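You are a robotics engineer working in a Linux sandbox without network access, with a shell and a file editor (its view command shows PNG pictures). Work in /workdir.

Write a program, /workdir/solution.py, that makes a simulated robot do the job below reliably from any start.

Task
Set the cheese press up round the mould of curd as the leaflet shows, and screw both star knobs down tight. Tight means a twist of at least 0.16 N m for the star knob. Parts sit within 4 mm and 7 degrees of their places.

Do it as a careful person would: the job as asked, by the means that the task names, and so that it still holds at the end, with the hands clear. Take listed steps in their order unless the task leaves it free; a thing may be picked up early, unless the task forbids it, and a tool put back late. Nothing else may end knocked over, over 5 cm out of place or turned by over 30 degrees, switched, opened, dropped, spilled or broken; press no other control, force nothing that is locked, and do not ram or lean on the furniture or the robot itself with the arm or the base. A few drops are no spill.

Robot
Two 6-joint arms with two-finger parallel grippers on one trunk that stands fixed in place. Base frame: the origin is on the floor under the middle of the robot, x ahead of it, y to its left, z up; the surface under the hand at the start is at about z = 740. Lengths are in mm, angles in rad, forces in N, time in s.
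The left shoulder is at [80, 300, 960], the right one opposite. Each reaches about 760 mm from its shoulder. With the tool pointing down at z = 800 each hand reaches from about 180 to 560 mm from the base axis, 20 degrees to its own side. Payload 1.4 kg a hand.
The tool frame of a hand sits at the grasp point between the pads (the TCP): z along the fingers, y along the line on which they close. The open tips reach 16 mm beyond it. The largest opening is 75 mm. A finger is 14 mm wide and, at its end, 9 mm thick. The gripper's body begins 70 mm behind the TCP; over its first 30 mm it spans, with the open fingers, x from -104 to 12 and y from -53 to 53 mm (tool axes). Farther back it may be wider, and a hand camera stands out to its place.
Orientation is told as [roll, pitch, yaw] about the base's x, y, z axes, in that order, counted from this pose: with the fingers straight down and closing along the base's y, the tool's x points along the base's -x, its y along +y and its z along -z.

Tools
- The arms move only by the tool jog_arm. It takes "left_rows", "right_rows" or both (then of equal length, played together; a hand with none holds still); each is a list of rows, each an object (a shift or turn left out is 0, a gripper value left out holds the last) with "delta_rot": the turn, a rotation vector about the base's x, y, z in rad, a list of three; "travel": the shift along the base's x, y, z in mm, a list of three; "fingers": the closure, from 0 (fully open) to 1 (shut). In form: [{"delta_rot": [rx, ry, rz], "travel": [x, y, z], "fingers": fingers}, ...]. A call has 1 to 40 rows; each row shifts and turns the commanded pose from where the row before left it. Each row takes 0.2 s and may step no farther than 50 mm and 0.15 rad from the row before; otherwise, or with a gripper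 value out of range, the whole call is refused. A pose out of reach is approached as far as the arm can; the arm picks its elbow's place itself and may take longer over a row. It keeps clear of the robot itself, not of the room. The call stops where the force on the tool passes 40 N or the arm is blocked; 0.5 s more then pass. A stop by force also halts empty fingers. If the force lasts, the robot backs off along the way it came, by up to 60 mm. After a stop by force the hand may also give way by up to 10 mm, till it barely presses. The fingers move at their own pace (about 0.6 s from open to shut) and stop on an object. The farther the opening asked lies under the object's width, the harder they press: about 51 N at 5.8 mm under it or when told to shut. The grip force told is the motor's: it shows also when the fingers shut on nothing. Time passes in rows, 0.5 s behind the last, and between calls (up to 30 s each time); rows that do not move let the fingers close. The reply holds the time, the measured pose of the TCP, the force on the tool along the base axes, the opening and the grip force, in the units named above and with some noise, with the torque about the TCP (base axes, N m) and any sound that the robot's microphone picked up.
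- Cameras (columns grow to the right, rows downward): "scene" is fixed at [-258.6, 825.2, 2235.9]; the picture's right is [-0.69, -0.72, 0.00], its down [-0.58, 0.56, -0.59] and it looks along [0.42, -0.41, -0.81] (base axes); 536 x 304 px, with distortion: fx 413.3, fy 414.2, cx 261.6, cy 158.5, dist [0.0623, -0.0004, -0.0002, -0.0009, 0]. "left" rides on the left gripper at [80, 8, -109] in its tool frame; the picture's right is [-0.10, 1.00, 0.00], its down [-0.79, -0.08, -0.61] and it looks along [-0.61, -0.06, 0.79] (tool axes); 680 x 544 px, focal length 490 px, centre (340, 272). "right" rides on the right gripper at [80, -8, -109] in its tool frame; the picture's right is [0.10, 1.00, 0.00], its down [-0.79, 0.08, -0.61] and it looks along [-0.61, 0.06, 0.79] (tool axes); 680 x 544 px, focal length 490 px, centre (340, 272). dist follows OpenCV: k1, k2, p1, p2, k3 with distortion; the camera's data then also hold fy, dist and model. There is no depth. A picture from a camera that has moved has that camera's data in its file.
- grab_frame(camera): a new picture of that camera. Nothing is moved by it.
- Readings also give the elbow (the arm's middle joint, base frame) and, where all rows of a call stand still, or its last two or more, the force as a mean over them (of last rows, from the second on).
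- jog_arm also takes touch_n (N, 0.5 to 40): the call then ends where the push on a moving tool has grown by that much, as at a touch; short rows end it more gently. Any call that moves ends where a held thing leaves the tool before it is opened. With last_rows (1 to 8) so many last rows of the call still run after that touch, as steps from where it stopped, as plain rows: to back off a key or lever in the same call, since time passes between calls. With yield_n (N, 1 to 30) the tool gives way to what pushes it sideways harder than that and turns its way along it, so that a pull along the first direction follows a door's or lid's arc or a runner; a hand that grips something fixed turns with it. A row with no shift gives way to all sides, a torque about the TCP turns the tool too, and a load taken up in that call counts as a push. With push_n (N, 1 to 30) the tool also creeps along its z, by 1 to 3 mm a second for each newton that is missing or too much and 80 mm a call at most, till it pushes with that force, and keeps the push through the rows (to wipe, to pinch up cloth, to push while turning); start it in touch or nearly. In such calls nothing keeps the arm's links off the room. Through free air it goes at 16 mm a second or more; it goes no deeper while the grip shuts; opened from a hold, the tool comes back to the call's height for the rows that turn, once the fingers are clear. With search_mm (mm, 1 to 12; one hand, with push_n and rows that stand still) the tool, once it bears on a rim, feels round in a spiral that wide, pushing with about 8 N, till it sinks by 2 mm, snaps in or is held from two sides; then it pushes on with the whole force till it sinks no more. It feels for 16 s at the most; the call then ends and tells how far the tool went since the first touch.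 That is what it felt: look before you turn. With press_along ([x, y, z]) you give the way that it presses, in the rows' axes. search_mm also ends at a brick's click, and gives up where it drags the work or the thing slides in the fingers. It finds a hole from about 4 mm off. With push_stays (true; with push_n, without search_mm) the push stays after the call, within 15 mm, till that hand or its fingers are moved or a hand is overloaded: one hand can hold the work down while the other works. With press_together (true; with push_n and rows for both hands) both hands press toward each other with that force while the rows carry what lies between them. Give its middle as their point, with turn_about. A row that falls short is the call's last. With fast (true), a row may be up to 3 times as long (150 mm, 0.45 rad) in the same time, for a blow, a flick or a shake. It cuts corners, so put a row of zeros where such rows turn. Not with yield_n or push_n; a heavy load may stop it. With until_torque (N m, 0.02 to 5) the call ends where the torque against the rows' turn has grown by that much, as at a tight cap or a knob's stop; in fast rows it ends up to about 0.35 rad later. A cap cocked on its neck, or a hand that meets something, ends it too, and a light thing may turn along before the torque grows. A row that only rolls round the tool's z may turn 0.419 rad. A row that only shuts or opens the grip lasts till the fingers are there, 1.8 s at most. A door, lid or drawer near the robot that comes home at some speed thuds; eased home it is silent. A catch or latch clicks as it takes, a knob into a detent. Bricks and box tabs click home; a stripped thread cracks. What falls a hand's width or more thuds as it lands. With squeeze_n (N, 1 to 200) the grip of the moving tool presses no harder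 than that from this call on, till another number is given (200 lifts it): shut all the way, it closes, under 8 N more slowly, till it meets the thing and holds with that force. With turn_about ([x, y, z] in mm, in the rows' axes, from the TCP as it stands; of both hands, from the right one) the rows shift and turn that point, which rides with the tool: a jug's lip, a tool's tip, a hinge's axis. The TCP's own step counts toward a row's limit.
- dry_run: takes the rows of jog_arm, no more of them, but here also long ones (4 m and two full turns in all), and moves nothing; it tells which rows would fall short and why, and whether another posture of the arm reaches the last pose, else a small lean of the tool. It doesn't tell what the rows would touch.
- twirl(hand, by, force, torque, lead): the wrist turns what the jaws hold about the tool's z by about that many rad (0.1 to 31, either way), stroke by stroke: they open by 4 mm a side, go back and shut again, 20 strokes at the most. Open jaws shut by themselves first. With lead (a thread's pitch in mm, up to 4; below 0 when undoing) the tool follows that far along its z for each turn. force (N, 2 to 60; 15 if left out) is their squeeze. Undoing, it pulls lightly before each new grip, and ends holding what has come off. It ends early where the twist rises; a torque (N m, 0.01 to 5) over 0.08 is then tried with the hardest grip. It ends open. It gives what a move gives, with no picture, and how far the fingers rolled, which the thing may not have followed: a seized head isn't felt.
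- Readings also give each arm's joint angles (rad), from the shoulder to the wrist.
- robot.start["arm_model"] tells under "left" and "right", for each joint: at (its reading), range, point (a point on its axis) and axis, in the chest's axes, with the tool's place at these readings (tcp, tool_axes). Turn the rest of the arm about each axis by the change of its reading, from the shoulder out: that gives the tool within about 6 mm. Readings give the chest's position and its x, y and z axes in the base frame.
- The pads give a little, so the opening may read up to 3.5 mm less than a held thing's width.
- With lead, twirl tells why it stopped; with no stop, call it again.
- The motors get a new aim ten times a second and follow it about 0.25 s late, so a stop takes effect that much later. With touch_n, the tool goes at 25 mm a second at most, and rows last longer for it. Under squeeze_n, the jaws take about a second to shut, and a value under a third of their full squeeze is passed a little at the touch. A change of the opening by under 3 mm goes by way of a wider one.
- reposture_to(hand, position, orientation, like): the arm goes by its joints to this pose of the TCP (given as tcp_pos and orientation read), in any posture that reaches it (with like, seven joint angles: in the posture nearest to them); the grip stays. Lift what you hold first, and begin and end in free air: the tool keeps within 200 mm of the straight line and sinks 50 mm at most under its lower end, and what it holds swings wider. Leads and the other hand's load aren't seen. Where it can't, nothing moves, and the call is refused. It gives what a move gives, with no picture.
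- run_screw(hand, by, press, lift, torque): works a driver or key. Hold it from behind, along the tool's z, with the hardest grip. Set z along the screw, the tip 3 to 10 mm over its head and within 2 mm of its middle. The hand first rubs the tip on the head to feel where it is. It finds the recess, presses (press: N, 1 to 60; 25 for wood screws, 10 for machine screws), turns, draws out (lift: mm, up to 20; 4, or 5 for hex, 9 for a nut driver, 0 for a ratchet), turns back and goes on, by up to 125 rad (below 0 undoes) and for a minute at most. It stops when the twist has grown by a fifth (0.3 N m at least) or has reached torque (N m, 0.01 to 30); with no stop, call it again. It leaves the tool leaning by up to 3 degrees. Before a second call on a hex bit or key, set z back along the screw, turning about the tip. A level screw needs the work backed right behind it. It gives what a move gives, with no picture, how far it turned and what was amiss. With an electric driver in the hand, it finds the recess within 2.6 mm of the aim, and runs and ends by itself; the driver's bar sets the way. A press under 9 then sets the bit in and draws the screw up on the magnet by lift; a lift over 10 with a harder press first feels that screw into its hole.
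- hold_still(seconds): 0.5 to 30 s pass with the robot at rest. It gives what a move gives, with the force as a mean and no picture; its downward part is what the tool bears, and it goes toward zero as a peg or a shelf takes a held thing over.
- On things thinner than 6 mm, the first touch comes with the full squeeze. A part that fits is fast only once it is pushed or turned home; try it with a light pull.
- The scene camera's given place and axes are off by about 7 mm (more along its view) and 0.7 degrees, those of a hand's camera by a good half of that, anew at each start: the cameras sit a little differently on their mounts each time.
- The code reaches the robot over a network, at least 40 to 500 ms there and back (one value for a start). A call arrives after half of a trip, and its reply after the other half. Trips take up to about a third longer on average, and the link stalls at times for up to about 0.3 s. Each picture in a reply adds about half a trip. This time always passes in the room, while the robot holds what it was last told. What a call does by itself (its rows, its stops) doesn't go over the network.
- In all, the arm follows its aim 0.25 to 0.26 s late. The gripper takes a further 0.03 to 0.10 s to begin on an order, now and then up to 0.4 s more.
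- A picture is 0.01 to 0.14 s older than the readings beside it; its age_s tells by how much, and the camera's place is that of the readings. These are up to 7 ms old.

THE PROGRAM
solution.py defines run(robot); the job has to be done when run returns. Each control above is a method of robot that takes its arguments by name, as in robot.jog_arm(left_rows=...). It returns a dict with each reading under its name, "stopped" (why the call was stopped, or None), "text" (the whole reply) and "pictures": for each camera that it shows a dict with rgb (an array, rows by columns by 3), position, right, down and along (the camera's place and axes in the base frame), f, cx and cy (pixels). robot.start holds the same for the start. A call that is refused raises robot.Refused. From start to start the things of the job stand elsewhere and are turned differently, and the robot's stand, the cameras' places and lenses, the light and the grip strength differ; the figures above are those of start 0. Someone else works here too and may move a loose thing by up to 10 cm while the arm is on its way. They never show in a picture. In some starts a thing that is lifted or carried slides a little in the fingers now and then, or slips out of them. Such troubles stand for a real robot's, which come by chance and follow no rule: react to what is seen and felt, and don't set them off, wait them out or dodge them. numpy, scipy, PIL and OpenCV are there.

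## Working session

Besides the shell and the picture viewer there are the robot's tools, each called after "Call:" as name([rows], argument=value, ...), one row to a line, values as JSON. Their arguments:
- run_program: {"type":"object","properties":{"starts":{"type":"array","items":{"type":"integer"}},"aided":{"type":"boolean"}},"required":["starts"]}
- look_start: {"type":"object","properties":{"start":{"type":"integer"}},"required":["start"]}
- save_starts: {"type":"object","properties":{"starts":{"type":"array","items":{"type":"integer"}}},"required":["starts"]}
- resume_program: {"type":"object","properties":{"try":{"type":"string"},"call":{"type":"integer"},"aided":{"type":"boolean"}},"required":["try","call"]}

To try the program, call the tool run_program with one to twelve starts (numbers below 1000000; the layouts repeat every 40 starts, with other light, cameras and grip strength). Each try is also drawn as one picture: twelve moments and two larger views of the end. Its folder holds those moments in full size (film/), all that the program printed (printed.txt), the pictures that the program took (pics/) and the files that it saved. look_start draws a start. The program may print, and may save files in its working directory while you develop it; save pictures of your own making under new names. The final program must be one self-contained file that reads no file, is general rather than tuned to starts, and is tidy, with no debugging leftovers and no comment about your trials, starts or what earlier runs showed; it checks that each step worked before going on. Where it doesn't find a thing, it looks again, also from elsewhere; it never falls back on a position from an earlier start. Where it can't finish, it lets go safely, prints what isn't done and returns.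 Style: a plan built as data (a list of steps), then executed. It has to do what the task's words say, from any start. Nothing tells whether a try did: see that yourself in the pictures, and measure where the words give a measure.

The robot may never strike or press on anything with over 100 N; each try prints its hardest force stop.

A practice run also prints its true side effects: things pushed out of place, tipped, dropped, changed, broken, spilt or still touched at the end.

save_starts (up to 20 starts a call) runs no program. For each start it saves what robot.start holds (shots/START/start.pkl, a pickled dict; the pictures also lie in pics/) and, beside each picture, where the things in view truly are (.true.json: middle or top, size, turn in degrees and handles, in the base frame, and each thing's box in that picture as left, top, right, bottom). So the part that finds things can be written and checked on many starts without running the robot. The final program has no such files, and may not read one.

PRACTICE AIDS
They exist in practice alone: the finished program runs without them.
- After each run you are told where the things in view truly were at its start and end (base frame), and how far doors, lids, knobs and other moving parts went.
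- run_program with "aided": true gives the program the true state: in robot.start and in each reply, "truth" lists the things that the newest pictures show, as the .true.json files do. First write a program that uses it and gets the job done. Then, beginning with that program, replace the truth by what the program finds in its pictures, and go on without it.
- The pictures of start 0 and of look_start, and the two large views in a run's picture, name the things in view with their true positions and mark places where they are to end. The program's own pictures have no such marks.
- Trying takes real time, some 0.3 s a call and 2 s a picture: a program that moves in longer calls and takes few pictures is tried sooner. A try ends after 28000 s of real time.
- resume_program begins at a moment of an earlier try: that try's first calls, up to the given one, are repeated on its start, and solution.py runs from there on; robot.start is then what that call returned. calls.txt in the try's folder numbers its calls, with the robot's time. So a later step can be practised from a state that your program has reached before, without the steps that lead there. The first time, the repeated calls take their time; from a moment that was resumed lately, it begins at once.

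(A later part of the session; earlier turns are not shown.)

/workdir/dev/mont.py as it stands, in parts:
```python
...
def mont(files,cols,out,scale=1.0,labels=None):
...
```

```bash
cd /workdir; cat dev/vis.py; cat dev/lib.py; cat dev/mont.py
```

```text
TABLE=740.0
UP=np.array([0.,0.,1.])
def unit(v): return v/np.linalg.norm(v,axis=-1,keepdims=True)
def sample(img,uv):
    uv=np.asarray(uv,np.float32)
    if uv.ndim==2: return sample(img,uv[:,None])[:,0]
    return cv2.remap(img,uv[...,0],uv[...,1],cv2.INTER_LINEAR,borderMode=cv2.BORDER_CONSTANT)
class Ring:
    def __init__(s,r,z,x=0,y=0,n=None,w=1.): s.r,s.c,s.n,s.w=r,np.array([x,y,z],float),n or int(np.clip(2*r,16,72)),w
    def edges(s,eye):
        a=np.arange(s.n)*2*np.pi/s.n;z=0*a
        return s.c+s.r*np.c_[np.cos(a),np.sin(a),z],np.c_[-np.sin(a),np.cos(a),z]
    def hides(s,eye,P): return np.zeros(len(P),bool)
class Wall:
    def __init__(s,r,z0,z1,x=0,y=0,n=None,w=1.): s.r,s.z0,s.z1,s.c,s.w=r,z0,z1,np.array([x,y],float),w;s.n=int(np.clip((z1-z0)/3,2,30)) if n is None else n
    def edges(s,eye):
        d=eye[:2]-s.c;D=max(np.hypot(*d),s.r*1.001);a=np.arctan2(d[1],d[0])+np.array([-1,1])*np.arccos(s.r/D)
        z=s.z0+(s.z1-s.z0)*(np.arange(s.n)+.5)/max(s.n,1)
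        xy=np.repeat(s.c+s.r*np.c_[np.cos(a),np.sin(a)],s.n,0)
        return np.c_[xy,np.tile(z,2)],np.tile(UP,(2*s.n,1))
    def hides(s,eye,P):
        o=eye[:2]-s.c;d=P-eye;a=(d[:,:2]**2).sum(1)+1e-9;b=d[:,:2]@o;disc=b*b-a*(o@o-(s.r-.15)**2)
        q=np.sqrt(np.maximum(disc,0));dz=np.where(np.abs(d[:,2])<1e-6,1e-6,d[:,2]);za,zb=(s.z0+.15-eye[2])/dz,(s.z1-.15-eye[2])/dz
        return (disc>0)&(np.maximum(np.maximum((-b-q)/a,np.minimum(za,zb)),0)<np.minimum(np.minimum((-b+q)/a,np.maximum(za,zb)),1))
class Line:
    def __init__(s,a,b,n=None,w=1.): s.a,s.b,s.w=np.array(a,float),np.array(b,float),w;s.n=n or int(np.clip(np.linalg.norm(s.b-s.a)/5,3,40))
    def edges(s,eye):
        u=(np.arange(s.n)+.5)/s.n
        return s.a+u[:,None]*(s.b-s.a),np.tile(unit(s.b-s.a),(s.n,1))
    def hides(s,eye,P): return np.zeros(len(P),bool)
class Box:
    def __init__(s,hx,hy,z0,z1,w=1.):
        s.lo,s.hi,s.w=np.array([-hx,-hy,z0],float),np.array([hx,hy,z1],float),w
        c=[(hx,hy),(-hx,hy),(-hx,-hy),(hx,-hy)]
        ls=[Line((*c[i],z),(*c[i-1],z)) for i in range(4) for z in (z0,z1)]+[Line((*k,z0),(*k,z1)) for k in c]
        s.P,s.T=map(np.vstack,zip(*[l.edges(None) for l in ls]))
    def edges(s,eye): return s.P,s.T
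    def hides(s,eye,P):
        d=P-eye;d=np.where(np.abs(d)<1e-6,1e-6,d);a,b=(s.lo+.15-eye)/d,(s.hi-.15-eye)/d
        return np.maximum(np.minimum(a,b).max(1),0)<np.minimum(np.maximum(a,b).min(1),1)
class Body:
    def __init__(s,shape,p,R=np.eye(3)): s.shape,s.p,s.R=shape,np.array(p,float),R
    def local(s,P): return (P-s.p)@s.R
    def edges(s,eye):
        e=s.local(eye);E=[k.edges(e) for k in s.shape]
        return np.vstack([a for a,b in E])@s.R.T+s.p,np.vstack([b for a,b in E])@s.R.T,np.concatenate([np.full(len(a),k.w) for (a,b),k in zip(E,s.shape)])
    def hides(s,eye,P):
        e,Q=s.local(eye),s.local(P)
        return np.any([k.hides(e,Q) for k in s.shape],0)
    def moved(s,x): return Body(s.shape,s.p+x[:3],rv(x[3:])@s.R)
FINGER=np.array([[5.5,0,16],[-5.5,0,16],[5.5,1,16],[5.5,6.5,-7],[7,23.5,-52],[7,23.5,-75],[7,0,-75],[-60,0,-60],[-12,0,-5]],float)
RACK=np.array([[x,y,z] for x in (8,-30) for y in (-37,24) for z in (-60,-80)],float)
class View:
    def __init__(s,pic,side,width):
        s.side,s.width,s.f,s.c=side,width,pic['f'],np.array([pic['cx'],pic['cy']])-.5
        s.t0,s.C0=np.array(pic['position']),Rot.from_matrix(np.array([pic['right'],pic['down'],pic['along']]).T).as_matrix()
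        s.t,s.C=s.t0,s.C0;s.rgb=pic['rgb']
        f=s.rgb.astype(np.float32)
        px=f[::4,::4].reshape(-1,3)+4;px=px[(px.mean(1)>70)&(px.mean(1)<235)]
        c=np.log(px[:,[0,2]]/px[:,[1]]);c0=np.array([0.03,-0.04])
        for rad in (0.15,0.1,0.06):
            k=np.linalg.norm(c-c0,axis=1)<rad;c0=np.median(c[k],0)
        f=f/(np.median(px[k,1])*np.exp([c0[0],0,c0[1]])).astype(np.float32)
        s.hsv=cv2.cvtColor(cv2.blur(f,(3,3)),cv2.COLOR_RGB2HSV)
        g=np.sqrt(cv2.GaussianBlur(f,(0,0),0.7)+0.05)
        s.feat=cv2.transform(g,np.array([[33,34,33],[110,-110,0],[55,55,-110]],np.float32))
        s.free=np.ones(f.shape[:2],np.float32)
    def project(s,P):
        c=(P-s.t)@s.C
        return s.f*c[...,:2]/np.maximum(c[...,2:],1)+s.c
    def ray(s,uv):
        uv=np.asarray(uv,float);return np.concatenate([(uv-s.c)/s.f,np.ones(uv.shape[:-1]+(1,))],-1)@s.C.T
    def onplane(s,uv,z):
        d=s.ray(uv);return s.t+d*((z-s.t[2])/np.minimum(d[...,2:],-1e-3))
    def mask_gripper(s,mt,mC,margin=5):
        m=np.zeros(s.free.shape,np.uint8);k=1 if s.side=='right' else -1
        for P in [(FINGER+[0,s.width/2,0])*[1,sg,1] for sg in (1,-1)]+[(RACK+[0,s.width/2,0])*[1,-k,1]]:
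            c=(P-mt)@mC;uv=s.f*c[:,:2]/c[:,2:]+s.c
            cv2.fillConvexPoly(m,cv2.convexHull(uv.round().astype(np.int32)),1)
        m[-12:]=1
        s.free=1-cv2.dilate(m,np.ones((2*margin+1,)*2,np.uint8)).astype(np.float32)
        s.free[:2]=s.free[:,:2]=s.free[:,-2:]=0
    def profiles(s,uv,n,reach):
        d=np.arange(-reach-1,reach+1.01,.5);tg=n[:,::-1]*[1,-1]
        g=uv[:,None]+d[None,:,None]*n[:,None]
        v=sum(sample(s.feat,g+k*tg[:,None]) for k in (-1.5,0,1.5))/3
        return d[2:-2],np.linalg.norm(v[:,3:-1]-v[:,1:-3],axis=2)*(sample(s.free,g)[:,2:-2]>.99)
    def outline(s,body,others=()):
        P,T,w=body.edges(s.t);uv=s.project(P);tg=s.project(P+.1*T)-uv;L=np.linalg.norm(tg,axis=1)
        n=tg[:,::-1]*[-1,1]/np.maximum(L,1e-9)[:,None]
        ok=(sample(s.free,uv)>.99)&((P-s.t)@s.C[:,2]>20)&(w>0)
        for b in (body,*others): ok&=~b.hides(s.t,P)
        return P[ok],uv[ok],n[ok],w[ok],ok
def fit(views,body,sigma,steps=(6,4,2.5,1.5,1,1),others=()):
    x=np.zeros(6);prior=np.diag(1/np.maximum(sigma,1e-6)**2)
    for sg in steps:
        b=body.moved(x);A=[];D=[];W=[];n_all=0
        for v in views:
            P,uv,n,w,ok=v.outline(b,others)
            if len(P)<3: continue
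            d,e=v.profiles(uv,n,np.ceil(2.5*sg))
            peak=(e[:,1:-1]>=e[:,:-2])&(e[:,1:-1]>e[:,2:])
            q=e[:,1:-1]**2;q=q/(q+EDGE**2)*peak*np.exp(-.5*(d[1:-1]/sg/1.5)**2)
            k=q.argmax(1);i=np.arange(len(k));a,m,c=e[i,k],e[i,k+1],e[i,k+2]
            D.append(d[k+1]+.25*np.clip((a-c)/np.minimum(a-2*m+c,-1e-6),-1,1));W.append(w*m*m/(m*m+EDGE**2)*peak[i,k]);n_all+=w.sum()
            G=np.stack([((v.project(P+.01*u)-uv)*n).sum(1)*100 for u in np.eye(3)],1)
            A.append(np.c_[G,np.cross(P-b.p,G)])
        if not A: return body,0.,np.zeros((6,6)),0
        A,D,W=np.vstack(A),np.concatenate(D),np.concatenate(W);dx=np.zeros(6)
        for c in (1,.7,.5,.5):
            w=W/(1+((D-A@dx)/(c*sg))**2)**2
            H=A.T@(A*w[:,None])/(2*sg)**2
            dx=np.linalg.solve(H+prior,A.T@(w*D)/(2*sg)**2-prior@x)
        x=x+dx
    return body.moved(x),float((W*(np.abs(D-A@dx)<1)).sum()/n_all),H,len(D)
EDGE=2.0
def shift_search(v,body,reach,others=()):
    P,uv,n,w,ok=v.outline(body,others)
    gx,gy=[cv2.GaussianBlur(cv2.Sobel(v.feat,-1,a,1-a)/8,(0,0),1.) for a in (1,0)]
    g=np.arange(-reach,reach+1,2.);S=np.stack(np.meshgrid(g,g),-1).reshape(-1,2)
    Q=uv[:,None]+S[None]
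    e=(np.square(sample(gx,Q)*n[:,0,None,None]+sample(gy,Q)*n[:,1,None,None]).sum(2));fr=sample(v.free,Q)
    sc=(e/(e+EDGE**2)*fr*w[:,None]).sum(0)/((fr*w[:,None]).sum(0)+.15*w.sum())
    return S[sc.argmax()],sc.max()
def draw(v,bodies,img=None,z=1):
    img=v.rgb[:,:,::-1].copy() if img is None else img
    img=(img*(0.6+0.4*v.free[...,None])).astype(np.uint8)
    img=cv2.resize(img,None,fx=z,fy=z,interpolation=cv2.INTER_CUBIC)
    for b in bodies:
        for u in v.outline(b,[o for o in bodies if o is not b])[1]: cv2.circle(img,tuple((((u+.5)*z-.5)*16).round().astype(int).tolist()),10,(0,0,255),-1,cv2.LINE_AA,4)
    return img[::-1,::-1].copy()
def mount0(side):
    k=1 if side=='right' else -1
    return np.array([80,-7.8*k,-109.2]),Rot.from_matrix(np.array([[.0976*k,.9952,0],[-.7869,.0772*k,-.6122],[-.6093,.0597*k,.7907]]).T).as_matrix()
import sys,json,collections,glob,time
sys.path.insert(0,'/workdir/dev')
from mont import mont
exec(open('/workdir/dev/kin.py').read());exec(open('/workdir/dev/vis.py').read())
np.set_printoptions(linewidth=200,suppress=True)
import sys,cv2,numpy as np
def mont(files,cols,out,scale=1.0,labels=None):
    ims=[cv2.imread(f) if isinstance(f,str) else f for f in files]
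    ims=[cv2.resize(i,None,fx=scale,fy=scale,interpolation=cv2.INTER_AREA if scale<1 else cv2.INTER_CUBIC) for i in ims]
    h=max(i.shape[0] for i in ims);w=max(i.shape[1] for i in ims)
    rows=(len(ims)+cols-1)//cols
    M=np.zeros((rows*h,cols*w,3),np.uint8)
    for k,i in enumerate(ims):
        r,c=divmod(k,cols);M[r*h:r*h+i.shape[0],c*w:c*w+i.shape[1]]=i
        l=labels[k] if labels else (files[k][-28:] if isinstance(files[k],str) else str(k))
        cv2.putText(M,l,(c*w+3,r*h+14),0,0.45,(0,0,0),3);cv2.putText(M,l,(c*w+3,r*h+14),0,0.45,(0,255,255),1)
    cv2.imwrite(out,M)
if __name__=='__main__':
    mont(sys.argv[4:],int(sys.argv[2]),sys.argv[1],float(sys.argv[3]))
```

```bash
cd /workdir; cat dev/armx.py; cat dev/e3.py; cat dev/t12.py; cat dev/t13.py; cat dev/t11.py
```

```text
LOG=[]
def save():
    pickle.dump(LOG,open('log.pkl','wb'))
class Arm:
    def __init__(s,robot,side):
        s.r=robot;s.side=side;s.K=Kin(robot.start,side);s.upd(robot.start)
        s.cp=s.p.copy();s.cR=s.R.copy()
    def upd(s,r):
        s.last=r;k=s.side+'_'
        s.p=np.array(r[k+'tcp_pos']);s.R=rpy(r[k+'orientation']);s.q=np.array(r[k+'joint angles'])[J];s.F=np.array(r[k+'wrist_force']);s.w=r[k+'gripper_width']
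    def jog(s,rows,**kw):
        r=s.r.jog_arm(**{s.side+'_rows':rows},**kw);s.upd(r)
        LOG.append(('jog',s.side,rows,kw,{k:v for k,v in r.items() if k!='pictures'}))
        return r
    def go(s,p,R=None,f=None,step=30,astep=0.1,hold=0,**kw):
        R=s.cR if R is None else R
        d=np.asarray(p,float)-s.cp;w=logr(R@s.cR.T)
        n=int(max(1,np.ceil(np.linalg.norm(d)/step),np.ceil(np.linalg.norm(w)/astep)))
        row={'travel':(d/n).tolist(),'delta_rot':(w/n).tolist()}
        if f is not None: row['fingers']=f
        rows=[row]*n+[{}]*hold
        while rows:
            r=s.jog(rows[:40],**kw);rows=rows[40:]
        s.cp=np.asarray(p,float);s.cR=R
        if r["stopped"] or "out of reach" in r["text"]: print(s.side,'cmd',s.cp.round(1),'err',(s.p-s.cp).round(1),np.degrees(logr(s.R@s.cR.T)).round(1),'F',s.F,'w',s.w,'q',s.q,r['stopped'] or '', 'OUT' if 'out of reach' in r['text'] else '')
        return r
    def pic(s,tag=''):
        r=s.r.grab_frame(camera=s.side)
        LOG.append(('pic',s.side,tag,r['pictures'][s.side],{k:v for k,v in r.items() if k!='pictures'},{k:v for k,v in s.last.items() if k!='pictures'}))
        return r['pictures'][s.side]
def run(robot):
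    A={s:Arm(robot,s) for s in ('left','right')};d=np.radians
    tr=robot.start['truth'];LOG.append(('truth',tr))
    c=np.array([t for t in tr if t['name']=='press leaflet'][0]['centre'])+[-190,140,0];c[2]=762
    def aim(a,pt,yaw,tilt,dist,roll=0,ang=0.36):
        R=tool(d(yaw),d(tilt),d(roll));cam=pt-R@np.array([-np.sin(ang),0,np.cos(ang)])*dist;p=cam-R@[80,0,-109]
        return p,R
    def visit(a,p,R):
        hi=np.r_[p[:2],max(p[2],990)];h0=np.r_[a.cp[:2],max(a.cp[2],990)];w=logr(R@a.cR.T)
        if not(all(reach(a.side,h0+(hi-h0)*u,rv(w*u)@a.cR) for u in np.linspace(0,1,9)) and reach(a.side,p,R)):return False
        if h0[2]>a.cp[2]+1:a.go(h0)
        a.go(hi,R)
        if hi[2]>p[2]+1:a.go(p)
        return True
    for a in A.values(): a.go([380,300*np.sign(a.p[1]),990],tool(0,d(15)))
    for side,a in A.items():
        s=1 if side=='left' else -1
        for f in (0,.33,.66,1):
            a.go([330,330*s,900],tool(0,d(-15)),f=f,hold=2);a.pic('finger')
        a.go([380,300*s,990],tool(0,d(15)),f=0)
        for yaw,tilt,dist,roll in ((35,20,420,0),(0,20,380,0),(65,10,360,0),(35,35,350,20),(20,5,350,-25),(70,30,400,-15)):
            p,R=aim(a,c,-s*yaw,tilt,dist,roll*s);p[2]=max(p[2],990 if p[0]>c[0]-150 else 900)
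            if visit(a,p,R):a.pic('cal')
        done=set()
        for t in tr:
            n=t['name'];pt=np.array(t['centre'],float)
            if n.split()[-1] not in (('tray','mould','follower','block','bar') if s>0 else ('spring','collar','knob')) or n in done or abs(pt[1])>480: continue
            done.add(n);az=np.degrees(np.arctan2(pt[1]-300*s,pt[0]-60));big=max(t['size'])>70
            for tilt in (15,45):
                p,R=aim(a,pt,az,tilt,(250 if big else 190) if tilt<30 else (230 if big else 170),0,0.33)
                if min(np.hypot(*(q-c-[0,k*88,0])[:2]) for k in (-1,1) for q in (p,p+R@[80,0,-109],p+R@[-100,0,-70]))>110 and p[2]>(835 if s>0 else 795) and visit(a,p,R):a.pic(n)
        visit(a,np.array([380,300*s,990.]),tool(0,d(15)))
    save()
from lib import *
def press(s):
    sh=[Box(s[0],s[1],0,s[2])]
    for g in (1,-1):
        sh+=[Wall(s[3],26,158,0,88*g,w=1.),Wall(s[4],158,207,0,88*g,w=.7),Wall(s[5],s[2],s[6],0,88*g,n=0),Ring(s[5],s[6],0,88*g,w=.5)]
        for h in (1,-1): sh+=[Wall(s[7],s[2],s[8],s[9]*g,s[9]*h,n=3),Ring(s[10],s[2]+.3,s[11]*g,s[12]*h,n=10)]
    return sh
S0=np.array([68,112,22,5,5,8.5,25,3.6,29,47.4,3.6,56,98.])
def wood(v):
    h,s,V=cv2.split(v.hsv);return ((h>28)&(h<38)&(s>.26)&(s<.55)&(V>.45)).astype(np.uint8)
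def find_board(v,guess):
    m=cv2.morphologyEx(wood(v),cv2.MORPH_OPEN,np.ones((5,5)))*(v.free>0)
    g=np.arange(-250,251,4.);X,Y=np.meshgrid(g+guess[0],g+guess[1],indexing='ij')
    uv=v.project(np.stack([X,Y,0*X+TABLE+18],-1));a=sample((2.*m-1).astype(np.float32)*v.free,uv);best=(-1e9,)
    for yaw in np.radians(np.arange(-16,17,2)):
        k=np.arange(-34,35)*4.;U,V=np.meshgrid(k,k,indexing='ij');c,s=np.cos(yaw),np.sin(yaw)
        K=((np.abs(c*U+s*V)<72)&(np.abs(c*V-s*U)<114)).astype(np.float32)
        r=cv2.filter2D(a,-1,K,borderType=cv2.BORDER_CONSTANT);i=np.unravel_index(r.argmax(),r.shape)
        if r[i]>best[0]:best=(r[i],[X[i],Y[i],TABLE],yaw)
    return best
if __name__=='__main__':
  out={}
  for st,gs in ((3,(459,96)),(1,(548,25))):
    L=[e for e in pickle.load(open(f'runs/006_start{st}/log.pkl','rb')) if e[0]=='pic' and e[2]=='cal'];ims=[];res=[]
    for e in L:
        sd=e[1];v=View(e[3],sd,e[5][sd+'_gripper_width']);v.mask_gripper(*mount0(sd),22)
        sc,p,yaw=find_board(v,gs);b=Body(press(S0),p,Rz(yaw))
        b,s2,H,n=fit([v],b,np.r_[10,10,10,.07,.07,.07],(10,8,6,4,3,2,1.5,1,1))
        print(sd,round(sc),np.round(p),b.p.round(1),np.degrees(logr(b.R)).round(1),round(s2,2),n)
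        ims.append(draw(v,[b]));res.append((e,b.p,b.R,s2))
    out[st]=res
    mont(ims[::6],3,f'dev/m{st}.png',0.9)
  pickle.dump(out,open('dev/pnp.pkl','wb'))
from t12 import *
from scipy.optimize import least_squares
MARKS=np.array([[47.4*a,47.4*b,27] for a in (1,-1) for b in (1,-1)]+[[56*a,98*b,22.5] for a in (1,-1) for b in (1,-1)])
def snap(v,b):
    m=cv2.morphologyEx(wood(v),cv2.MORPH_OPEN,np.ones((2,2)))
    n,lab,st,cen=cv2.connectedComponentsWithStats(1-m,connectivity=4);S=[]
    for i in range(1,n):
        if not 15<st[i,4]<900: continue
        P=v.onplane(cen[i],b.p[2]+24);px=v.f/np.linalg.norm(P-v.t)
        if 12<st[i,4]/px**2<170 and max(st[i,2:4])<20*px:
            S.append((*cen[i],np.median(v.hsv[...,2][lab==i])<.65 and np.median(v.hsv[...,1][lab==i])>.3))
    S=np.array(S).reshape(-1,3);x=np.zeros(6);sg=np.r_[15,15,12,.07,.07,.07]
    for gate in (24,14,6):
        c=b.moved(x);P=MARKS@c.R.T+c.p;pairs=[]
        for k,p in enumerate(P):
            s=S[S[:,2]==(k<4),:2]
            if len(s):
                d=np.linalg.norm(v.onplane(s,p[2])-p,axis=1)
                if d.min()<gate:pairs.append((k,s[d.argmin()]))
        if len(pairs)<3:return b,0
        k,uv=map(np.array,zip(*pairs))
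        def res(x):
            c=b.moved(x);return np.r_[(v.project(MARKS[k]@c.R.T+c.p)-uv).ravel()/.8,x/sg]
        x=least_squares(res,x,loss='soft_l1',x_scale=sg).x
    return b.moved(x),len(pairs)
if __name__=='__main__':
  VV=[]
  for st,gs in ((3,(459,96)),(1,(548,25))):
    L=[e for e in pickle.load(open(f'runs/006_start{st}/log.pkl','rb')) if e[0]=='pic' and e[2]=='cal']
    for e in L:
        sd=e[1];v=View(e[3],sd,e[5][sd+'_gripper_width']);v.mask_gripper(*mount0(sd),18)
        sc,p,yaw=find_board(v,gs);b=Body(press(S0),p+UP*5,Rz(yaw));b,k=snap(v,b);v.hsv=None
        b,s2,H,n=fit([v],b,np.r_[10,10,10,.07,.07,.07],(4,3,2,1.5,1,1));VV.append([st,e,v,b,s2,k])
  print([(round(a[4],2),a[5]) for a in VV])
  s=S0.copy()
  for it in range(5):
    Hs=np.zeros((13,13));gs=np.zeros(13)
    for a in VV:
        v=a[2];b=Body(press(s),a[3].p,a[3].R);b,a[4],H,n=fit([v],b,np.r_[10,10,10,.07,.07,.07],(2,1.5,1,1));a[3]=b
        if a[4]<.6:continue
        P,uv,n,w,ok=v.outline(b);d,e=v.profiles(uv,n,2.5);j=e[:,1:-1].argmax(1);i=np.arange(len(j));aa,m,c=e[i,j],e[i,j+1],e[i,j+2]
        D=d[j+1]+.25*np.clip((aa-c)/np.minimum(aa-2*m+c,-1e-6),-1,1);w=w*m*m/(m*m+4)/(1+D**2)**2*(np.abs(D)<2.2)
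        cols=[]
        for k in range(13):
            Q=Body(press(s+.001*np.eye(13)[k]),b.p,b.R).edges(v.t)[0]
            cols.append(((v.project(Q[ok])-uv)*n).sum(1)*1000 if len(Q)==len(ok) else 0*D)
        for k in range(6):
            cols.append(((v.project(b.moved(np.eye(6)[k]*1e-4).edges(v.t)[0][ok])-uv)*n).sum(1)*1e4)
        A=np.array(cols).T;Hf=A.T@(A*w[:,None]);g=A.T@(w*D);K=Hf[:13,13:]@np.linalg.inv(Hf[13:,13:]);Hs+=Hf[:13,:13]-K@Hf[13:,:13];gs+=g[:13]-K@g[13:]
    s=s+np.linalg.solve(Hs+20*np.eye(13),gs);print(s.round(2),np.mean([a[4] for a in VV]))
  print([round(a[4],2) for a in VV])
  pickle.dump([(a[0],a[1][1],a[1][5],a[2].t0,a[2].C0,a[3].p,a[3].R,a[4]) for a in VV],open('dev/pnp.pkl','wb'))
  mont([draw(a[2],[a[3]],z=2)[100:1000,200:1200] for a in (VV[0],VV[44])],2,'dev/m1.png',0.95)
from lib import *
from scipy.optimize import least_squares
from scipy.sparse import lil_matrix
def segs(s):
    A0,A1,A2=(5.4,s[0],16),(s[1],s[2],s[3]),(s[4],s[5],-50)
    B0,B1,B2,B3=(5.4,0,16),(s[6],0,s[7]),(s[8],0,-10),(s[9],0,-35)
    return [(A0,A1,10),(A1,A2,14),(B0,B1,6),(B1,B2,10),(B2,B3,8)]
def fingers(w,s):
    return [Line(*[(p[0],g*(p[1]+w/2),p[2]) for p in (a,b)],n) for g in (1,-1) for a,b,n in segs(s)]
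s=np.array([1,5.4,6.3,-7,7,22.5,-5,16,-17,-32.])
G=[]
for k in range(40):
    d=pickle.load(open(f'shots/{k}/start.pkl','rb'))
    for sd in ('left','right'): G.append([View(d['pictures'][sd],sd,d[sd+'_gripper_width'])])
L=[e for e in pickle.load(open('runs/005_start6/log.pkl','rb')) if e[0]=='pic']
G[13]+=[View(L[i][3],'right',L[i][5]['right_gripper_width']) for i in (4,10,10,9)]
for g in G:
    for v in g: v.t,v.C=mount0(v.side);v.rgb=v.rgb if g in G[:12] else None;v.hsv=None
def init(g,s):
    v=g[0];best=(-1,)
    for dz in (-8,-4,0,4,8):
        b=Body(fingers(v.width,s),v.C[:,2]*dz);S,sc=shift_search(v,b,40)
        b=b.moved(np.r_[v.C[:,:2]@S*120/v.f,0,0,0]);b,sc,H,n=fit([v],b,np.r_[8,8,8,0,0,0],(4,3,2,1.5,1))
        if sc>best[0]:best=(sc,b.p)
    return best[1]
for it,rch in enumerate((6,4,3,2)):
    if it in(0,2): O=np.array([init(g,s) for g in G])
    obs=[]
    for k,g in enumerate(G):
        for v in g:
            P,uv,n,w,ok=v.outline(Body(fingers(v.width,s),O[k]));d,e=v.profiles(uv,n,rch);j=e[:,1:-1].argmax(1);i=np.arange(len(j));a,m,c=e[i,j],e[i,j+1],e[i,j+2]
            D=d[j+1]+.25*np.clip((a-c)/np.minimum(a-2*m+c,-1e-6),-1,1);gd=m>6
            obs.append((k,v,np.where(ok)[0][gd],(uv+D[:,None]*n)[gd],n[gd]))
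    def res(x):
        r=[];O=x[10:].reshape(-1,3);cache={}
        for k,v,i,uv,n in obs:
            key=round(v.width,1)
            if key not in cache: cache[key]=Body(fingers(key,x[:10]),[0,0,0]).edges(np.zeros(3))[0]
            r.append(((v.project(cache[key][i]+O[k])-uv)*n).sum(1))
        return np.concatenate(r+[(x[:10]-s)*.5,O.ravel()*.02])
    N=len(res(np.r_[s,O.ravel()]));Sp=lil_matrix((N,10+O.size));Sp[:,:10]=1;r0=0
    for k,v,i,uv,n in obs: Sp[r0:r0+len(i),10+3*k:13+3*k]=1;r0+=len(i)
    for j in range(O.size):Sp[r0+10+j,10+j]=1
    o=least_squares(res,np.r_[s,O.ravel()],jac_sparsity=Sp,loss='cauchy',f_scale=.7,max_nfev=25);s=o.x[:10];O=o.x[10:].reshape(-1,3)
    print(s.round(2),O.mean(0).round(2),O.std(0).round(2),np.median(np.abs(o.fun)))
print(O[::2].mean(0),O[1::2].mean(0))
mont([draw(G[k][0],[Body(fingers(G[k][0].width,s),O[k])])[120:380] for k in range(12)],3,'dev/m1.png',0.9)
```

```bash
cd /workdir; cat > dev/u1.py <<'E'
from lib import *
for st in (23,17):
    L=pickle.load(open(f'runs/007_start{st}/log.pkl','rb'))
    for t in L[0][1]: print(t['name'],t['centre'],t['size'],t.get('yaw'))
    P=[e for e in L if e[0]=='pic']
    print([(i,e[1][0],e[2]) for i,e in enumerate(P)])
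    ims=[e[3]['rgb'][::-1,::-1,::-1].copy() for e in P if e[2] not in('cal','finger')]
    mont(ims,5,f'dev/m{st}.png',0.55,labels=[str(i)+e[2] for i,e in enumerate(P) if e[2] not in('cal','finger')])
E
python dev/u1.py
```

```text
whey tray [308.0, 260.0, 751.0] [124.0, 124.0, 22.0] 90.0
curd mould [465.0, 254.0, 779.0] [88.0, 88.0, 78.0] 118.0
press follower [590.0, 278.0, 763.0] [78.0, 78.0, 46.0] -70.0
pusher block [342.0, 384.0, 761.0] [52.0, 51.0, 42.0] 39.0
pressure bar [276.0, 68.0, 749.0] [212.0, 36.0, 18.0] -92.0
press spring [221.0, -87.0, 756.0] [22.0, 21.0, 32.0] 136.0
brass collar [335.0, -283.0, 748.0] [29.0, 29.0, 16.0] -14.0
press spring [247.0, -246.0, 756.0] [22.0, 21.0, 32.0] 121.0
brass collar [432.0, -244.0, 748.0] [29.0, 29.0, 16.0] 17.0
star knob [383.0, -157.0, 754.0] [41.0, 41.0, 28.0] 112.0
star knob [403.0, -318.0, 754.0] [41.0, 41.0, 28.0] -81.0
press leaflet [595.0, -124.0, 873.0] [420.0, 193.0, 265.0] -88.0
cream spout [277.0, -520.0, 757.0] [199.0, 128.0, 34.0] 100.0
separator leaflet [547.0, -630.0, 873.0] [420.0, 193.0, 265.0] -90.0
skim milk spout [113.0, -575.0, 757.0] [199.0, 128.0, 34.0] 82.0
[(0, 'l', 'finger'), (1, 'l', 'finger'), (2, 'l', 'finger'), (3, 'l', 'finger'), (4, 'l', 'cal'), (5, 'l', 'cal'), (6, 'l', 'cal'), (7, 'l', 'cal'), (8, 'l', 'cal'), (9, 'l', 'whey tray'), (10, 'l', 'curd mould'), (11, 'l', 'curd mould'), (12, 'l', 'press follower'), (13, 'l', 'pressure bar'), (14, 'r', 'finger'), (15, 'r', 'finger'), (16, 'r', 'finger'), (17, 'r', 'finger'), (18, 'r', 'cal'), (19, 'r', 'cal'), (20, 'r', 'cal'), (21, 'r', 'cal'), (22, 'r', 'cal'), (23, 'r', 'press spring'), (24, 'r', 'brass collar')]
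whey tray [346.0, 228.0, 751.0] [124.0, 124.0, 22.0] -88.0
curd mould [508.0, 314.0, 779.0] [88.0, 88.0, 78.0] -157.0
press follower [635.0, 360.0, 763.0] [78.0, 78.0, 46.0] 142.0
pusher block [355.0, 404.0, 761.0] [52.0, 51.0, 42.0] 41.0
pressure bar [309.0, 32.0, 749.0] [212.0, 36.0, 18.0] -95.0
press spring [309.0, -180.0, 756.0] [22.0, 21.0, 32.0] -12.0
brass collar [368.0, -249.0, 748.0] [29.0, 29.0, 16.0] -36.0
press spring [463.0, -232.0, 756.0] [22.0, 21.0, 32.0] -160.0
brass collar [335.0, -109.0, 748.0] [29.0, 29.0, 16.0] -5.0
star knob [473.0, -135.0, 754.0] [41.0, 41.0, 28.0] 70.0
star knob [383.0, -171.0, 754.0] [41.0, 41.0, 28.0] -144.0
press leaflet [642.0, -142.0, 873.0] [420.0, 193.0, 265.0] -90.0
separator leaflet [597.0, -630.0, 873.0] [420.0, 193.0, 265.0] -90.0
linen tray [288.0, 702.0, 758.0] [334.0, 396.0, 36.0] -90.0
[(0, 'l', 'finger'), (1, 'l', 'finger'), (2, 'l', 'finger'), (3, 'l', 'finger'), (4, 'l', 'cal'), (5, 'l', 'cal'), (6, 'l', 'cal'), (7, 'l', 'cal'), (8, 'l', 'cal'), (9, 'l', 'whey tray'), (10, 'l', 'curd mould'), (11, 'l', 'curd mould'), (12, 'l', 'press follower'), (13, 'l', 'pressure bar'), (14, 'r', 'finger'), (15, 'r', 'finger'), (16, 'r', 'finger'), (17, 'r', 'finger'), (18, 'r', 'cal'), (19, 'r', 'cal'), (20, 'r', 'cal'), (21, 'r', 'cal'), (22, 'r', 'cal'), (23, 'r', 'brass collar'), (24, 'r', 'brass collar')]
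```

View /workdir/dev/m23.png

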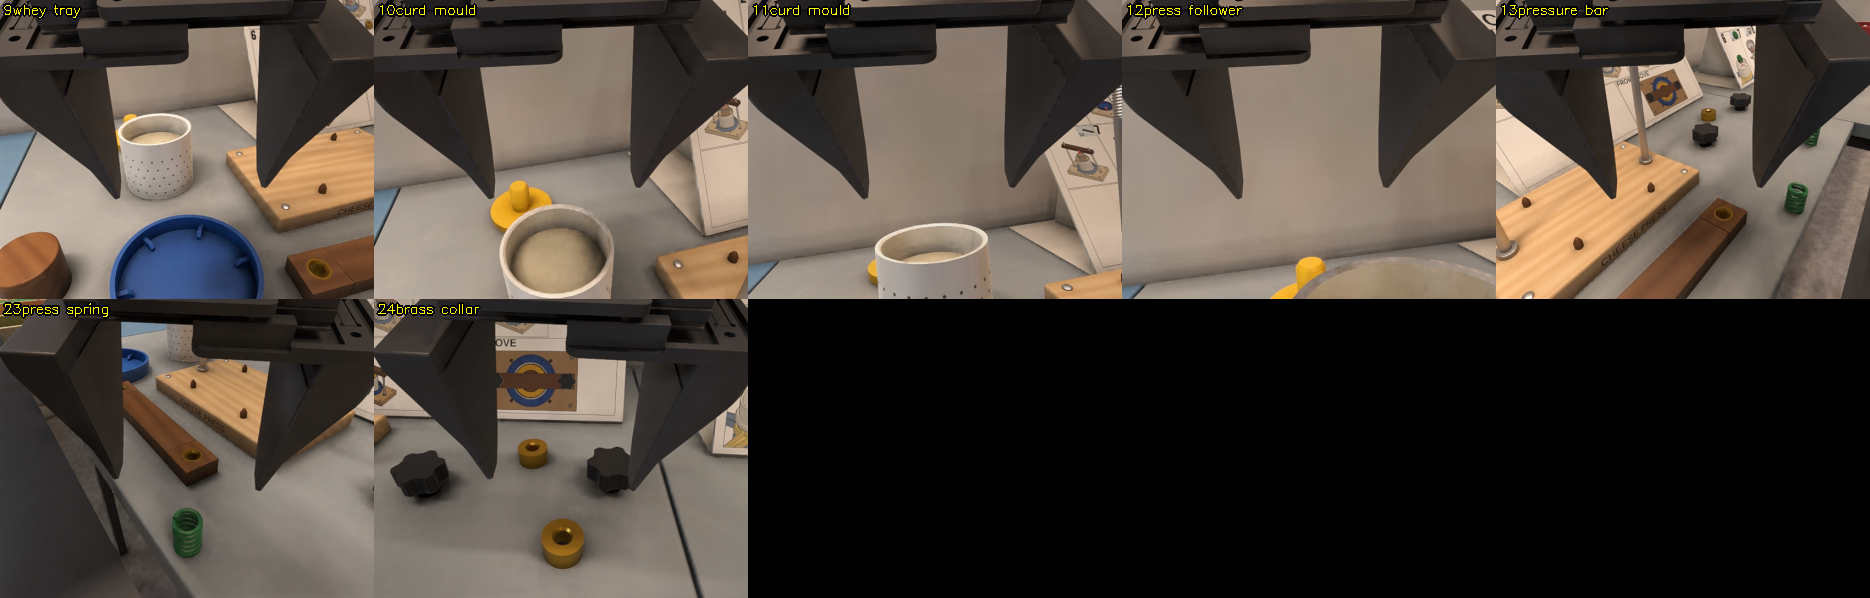

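View /workdir/dev/m17.png

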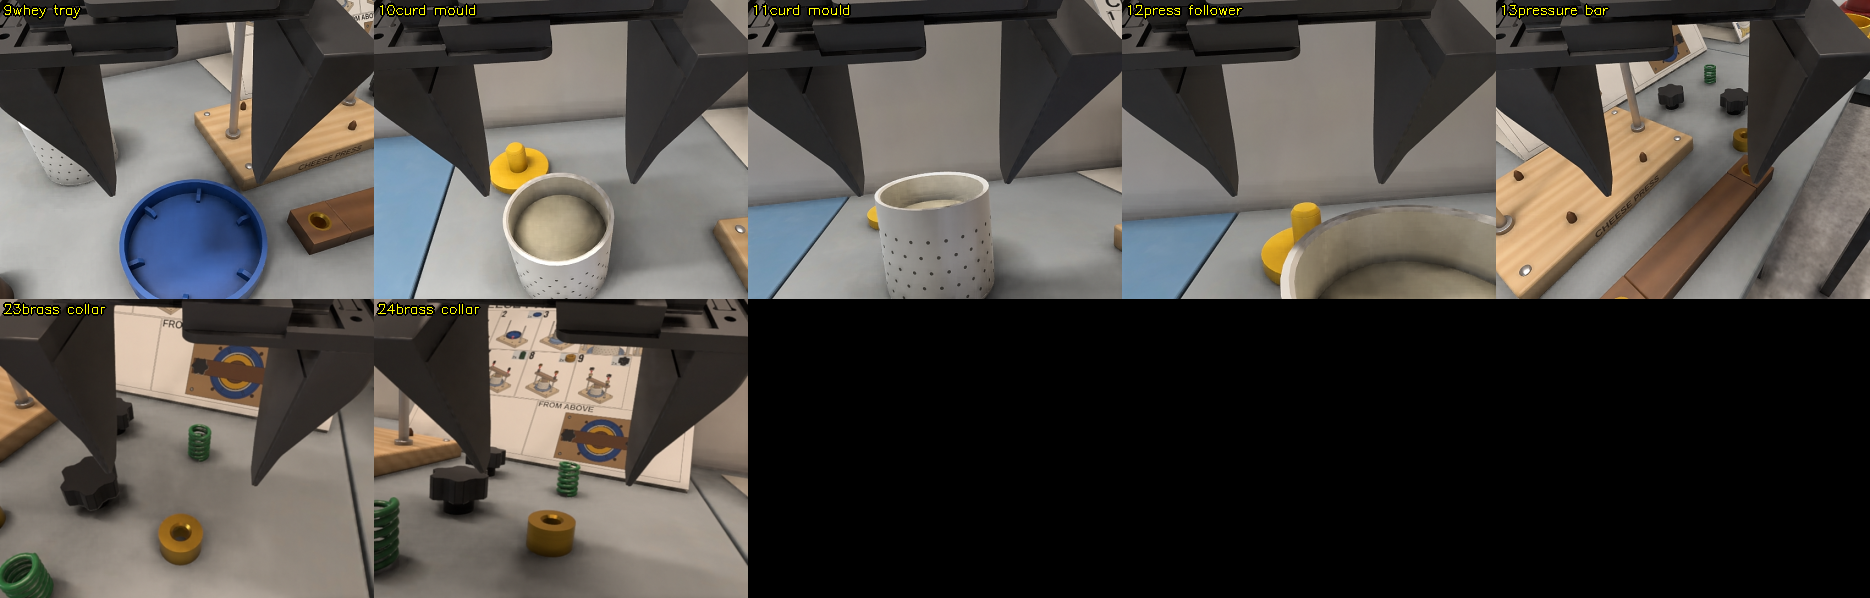

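```bash
cd /workdir; cat > dev/u2.py <<'E'
from lib import *
P={st:[e for e in pickle.load(open(f'runs/007_start{st}/log.pkl','rb')) if e[0]=='pic'] for st in (23,17)}
im=lambda st,i:P[st][i][3]['rgb'][::-1,::-1,::-1].copy()
g=lambda a:(255*(a/255.)**.6).astype(np.uint8)
mont([g(im(23,i)) for i in (0,1,3)]+[g(im(17,i)) for i in (14,16,17)],3,'dev/m1.png',0.95)
cr=lambda st,i,x,y,r:cv2.resize(g(im(st,i))[max(y-r,0):y+r,max(x-r,0):x+r],None,fx=230/r,fy=230/r,interpolation=cv2.INTER_CUBIC)
mont([cr(17,9,352,404,140),cr(17,10,265,305,60),cr(17,9,590,390,70),cr(23,23,341,425,55),cr(23,24,342,440,50),cr(17,24,155,345,70),cr(23,24,82,320,65),cr(17,23,50,490,54)],4,'dev/m2.png')
E
python dev/u2.py
```

```text
(no output)
```

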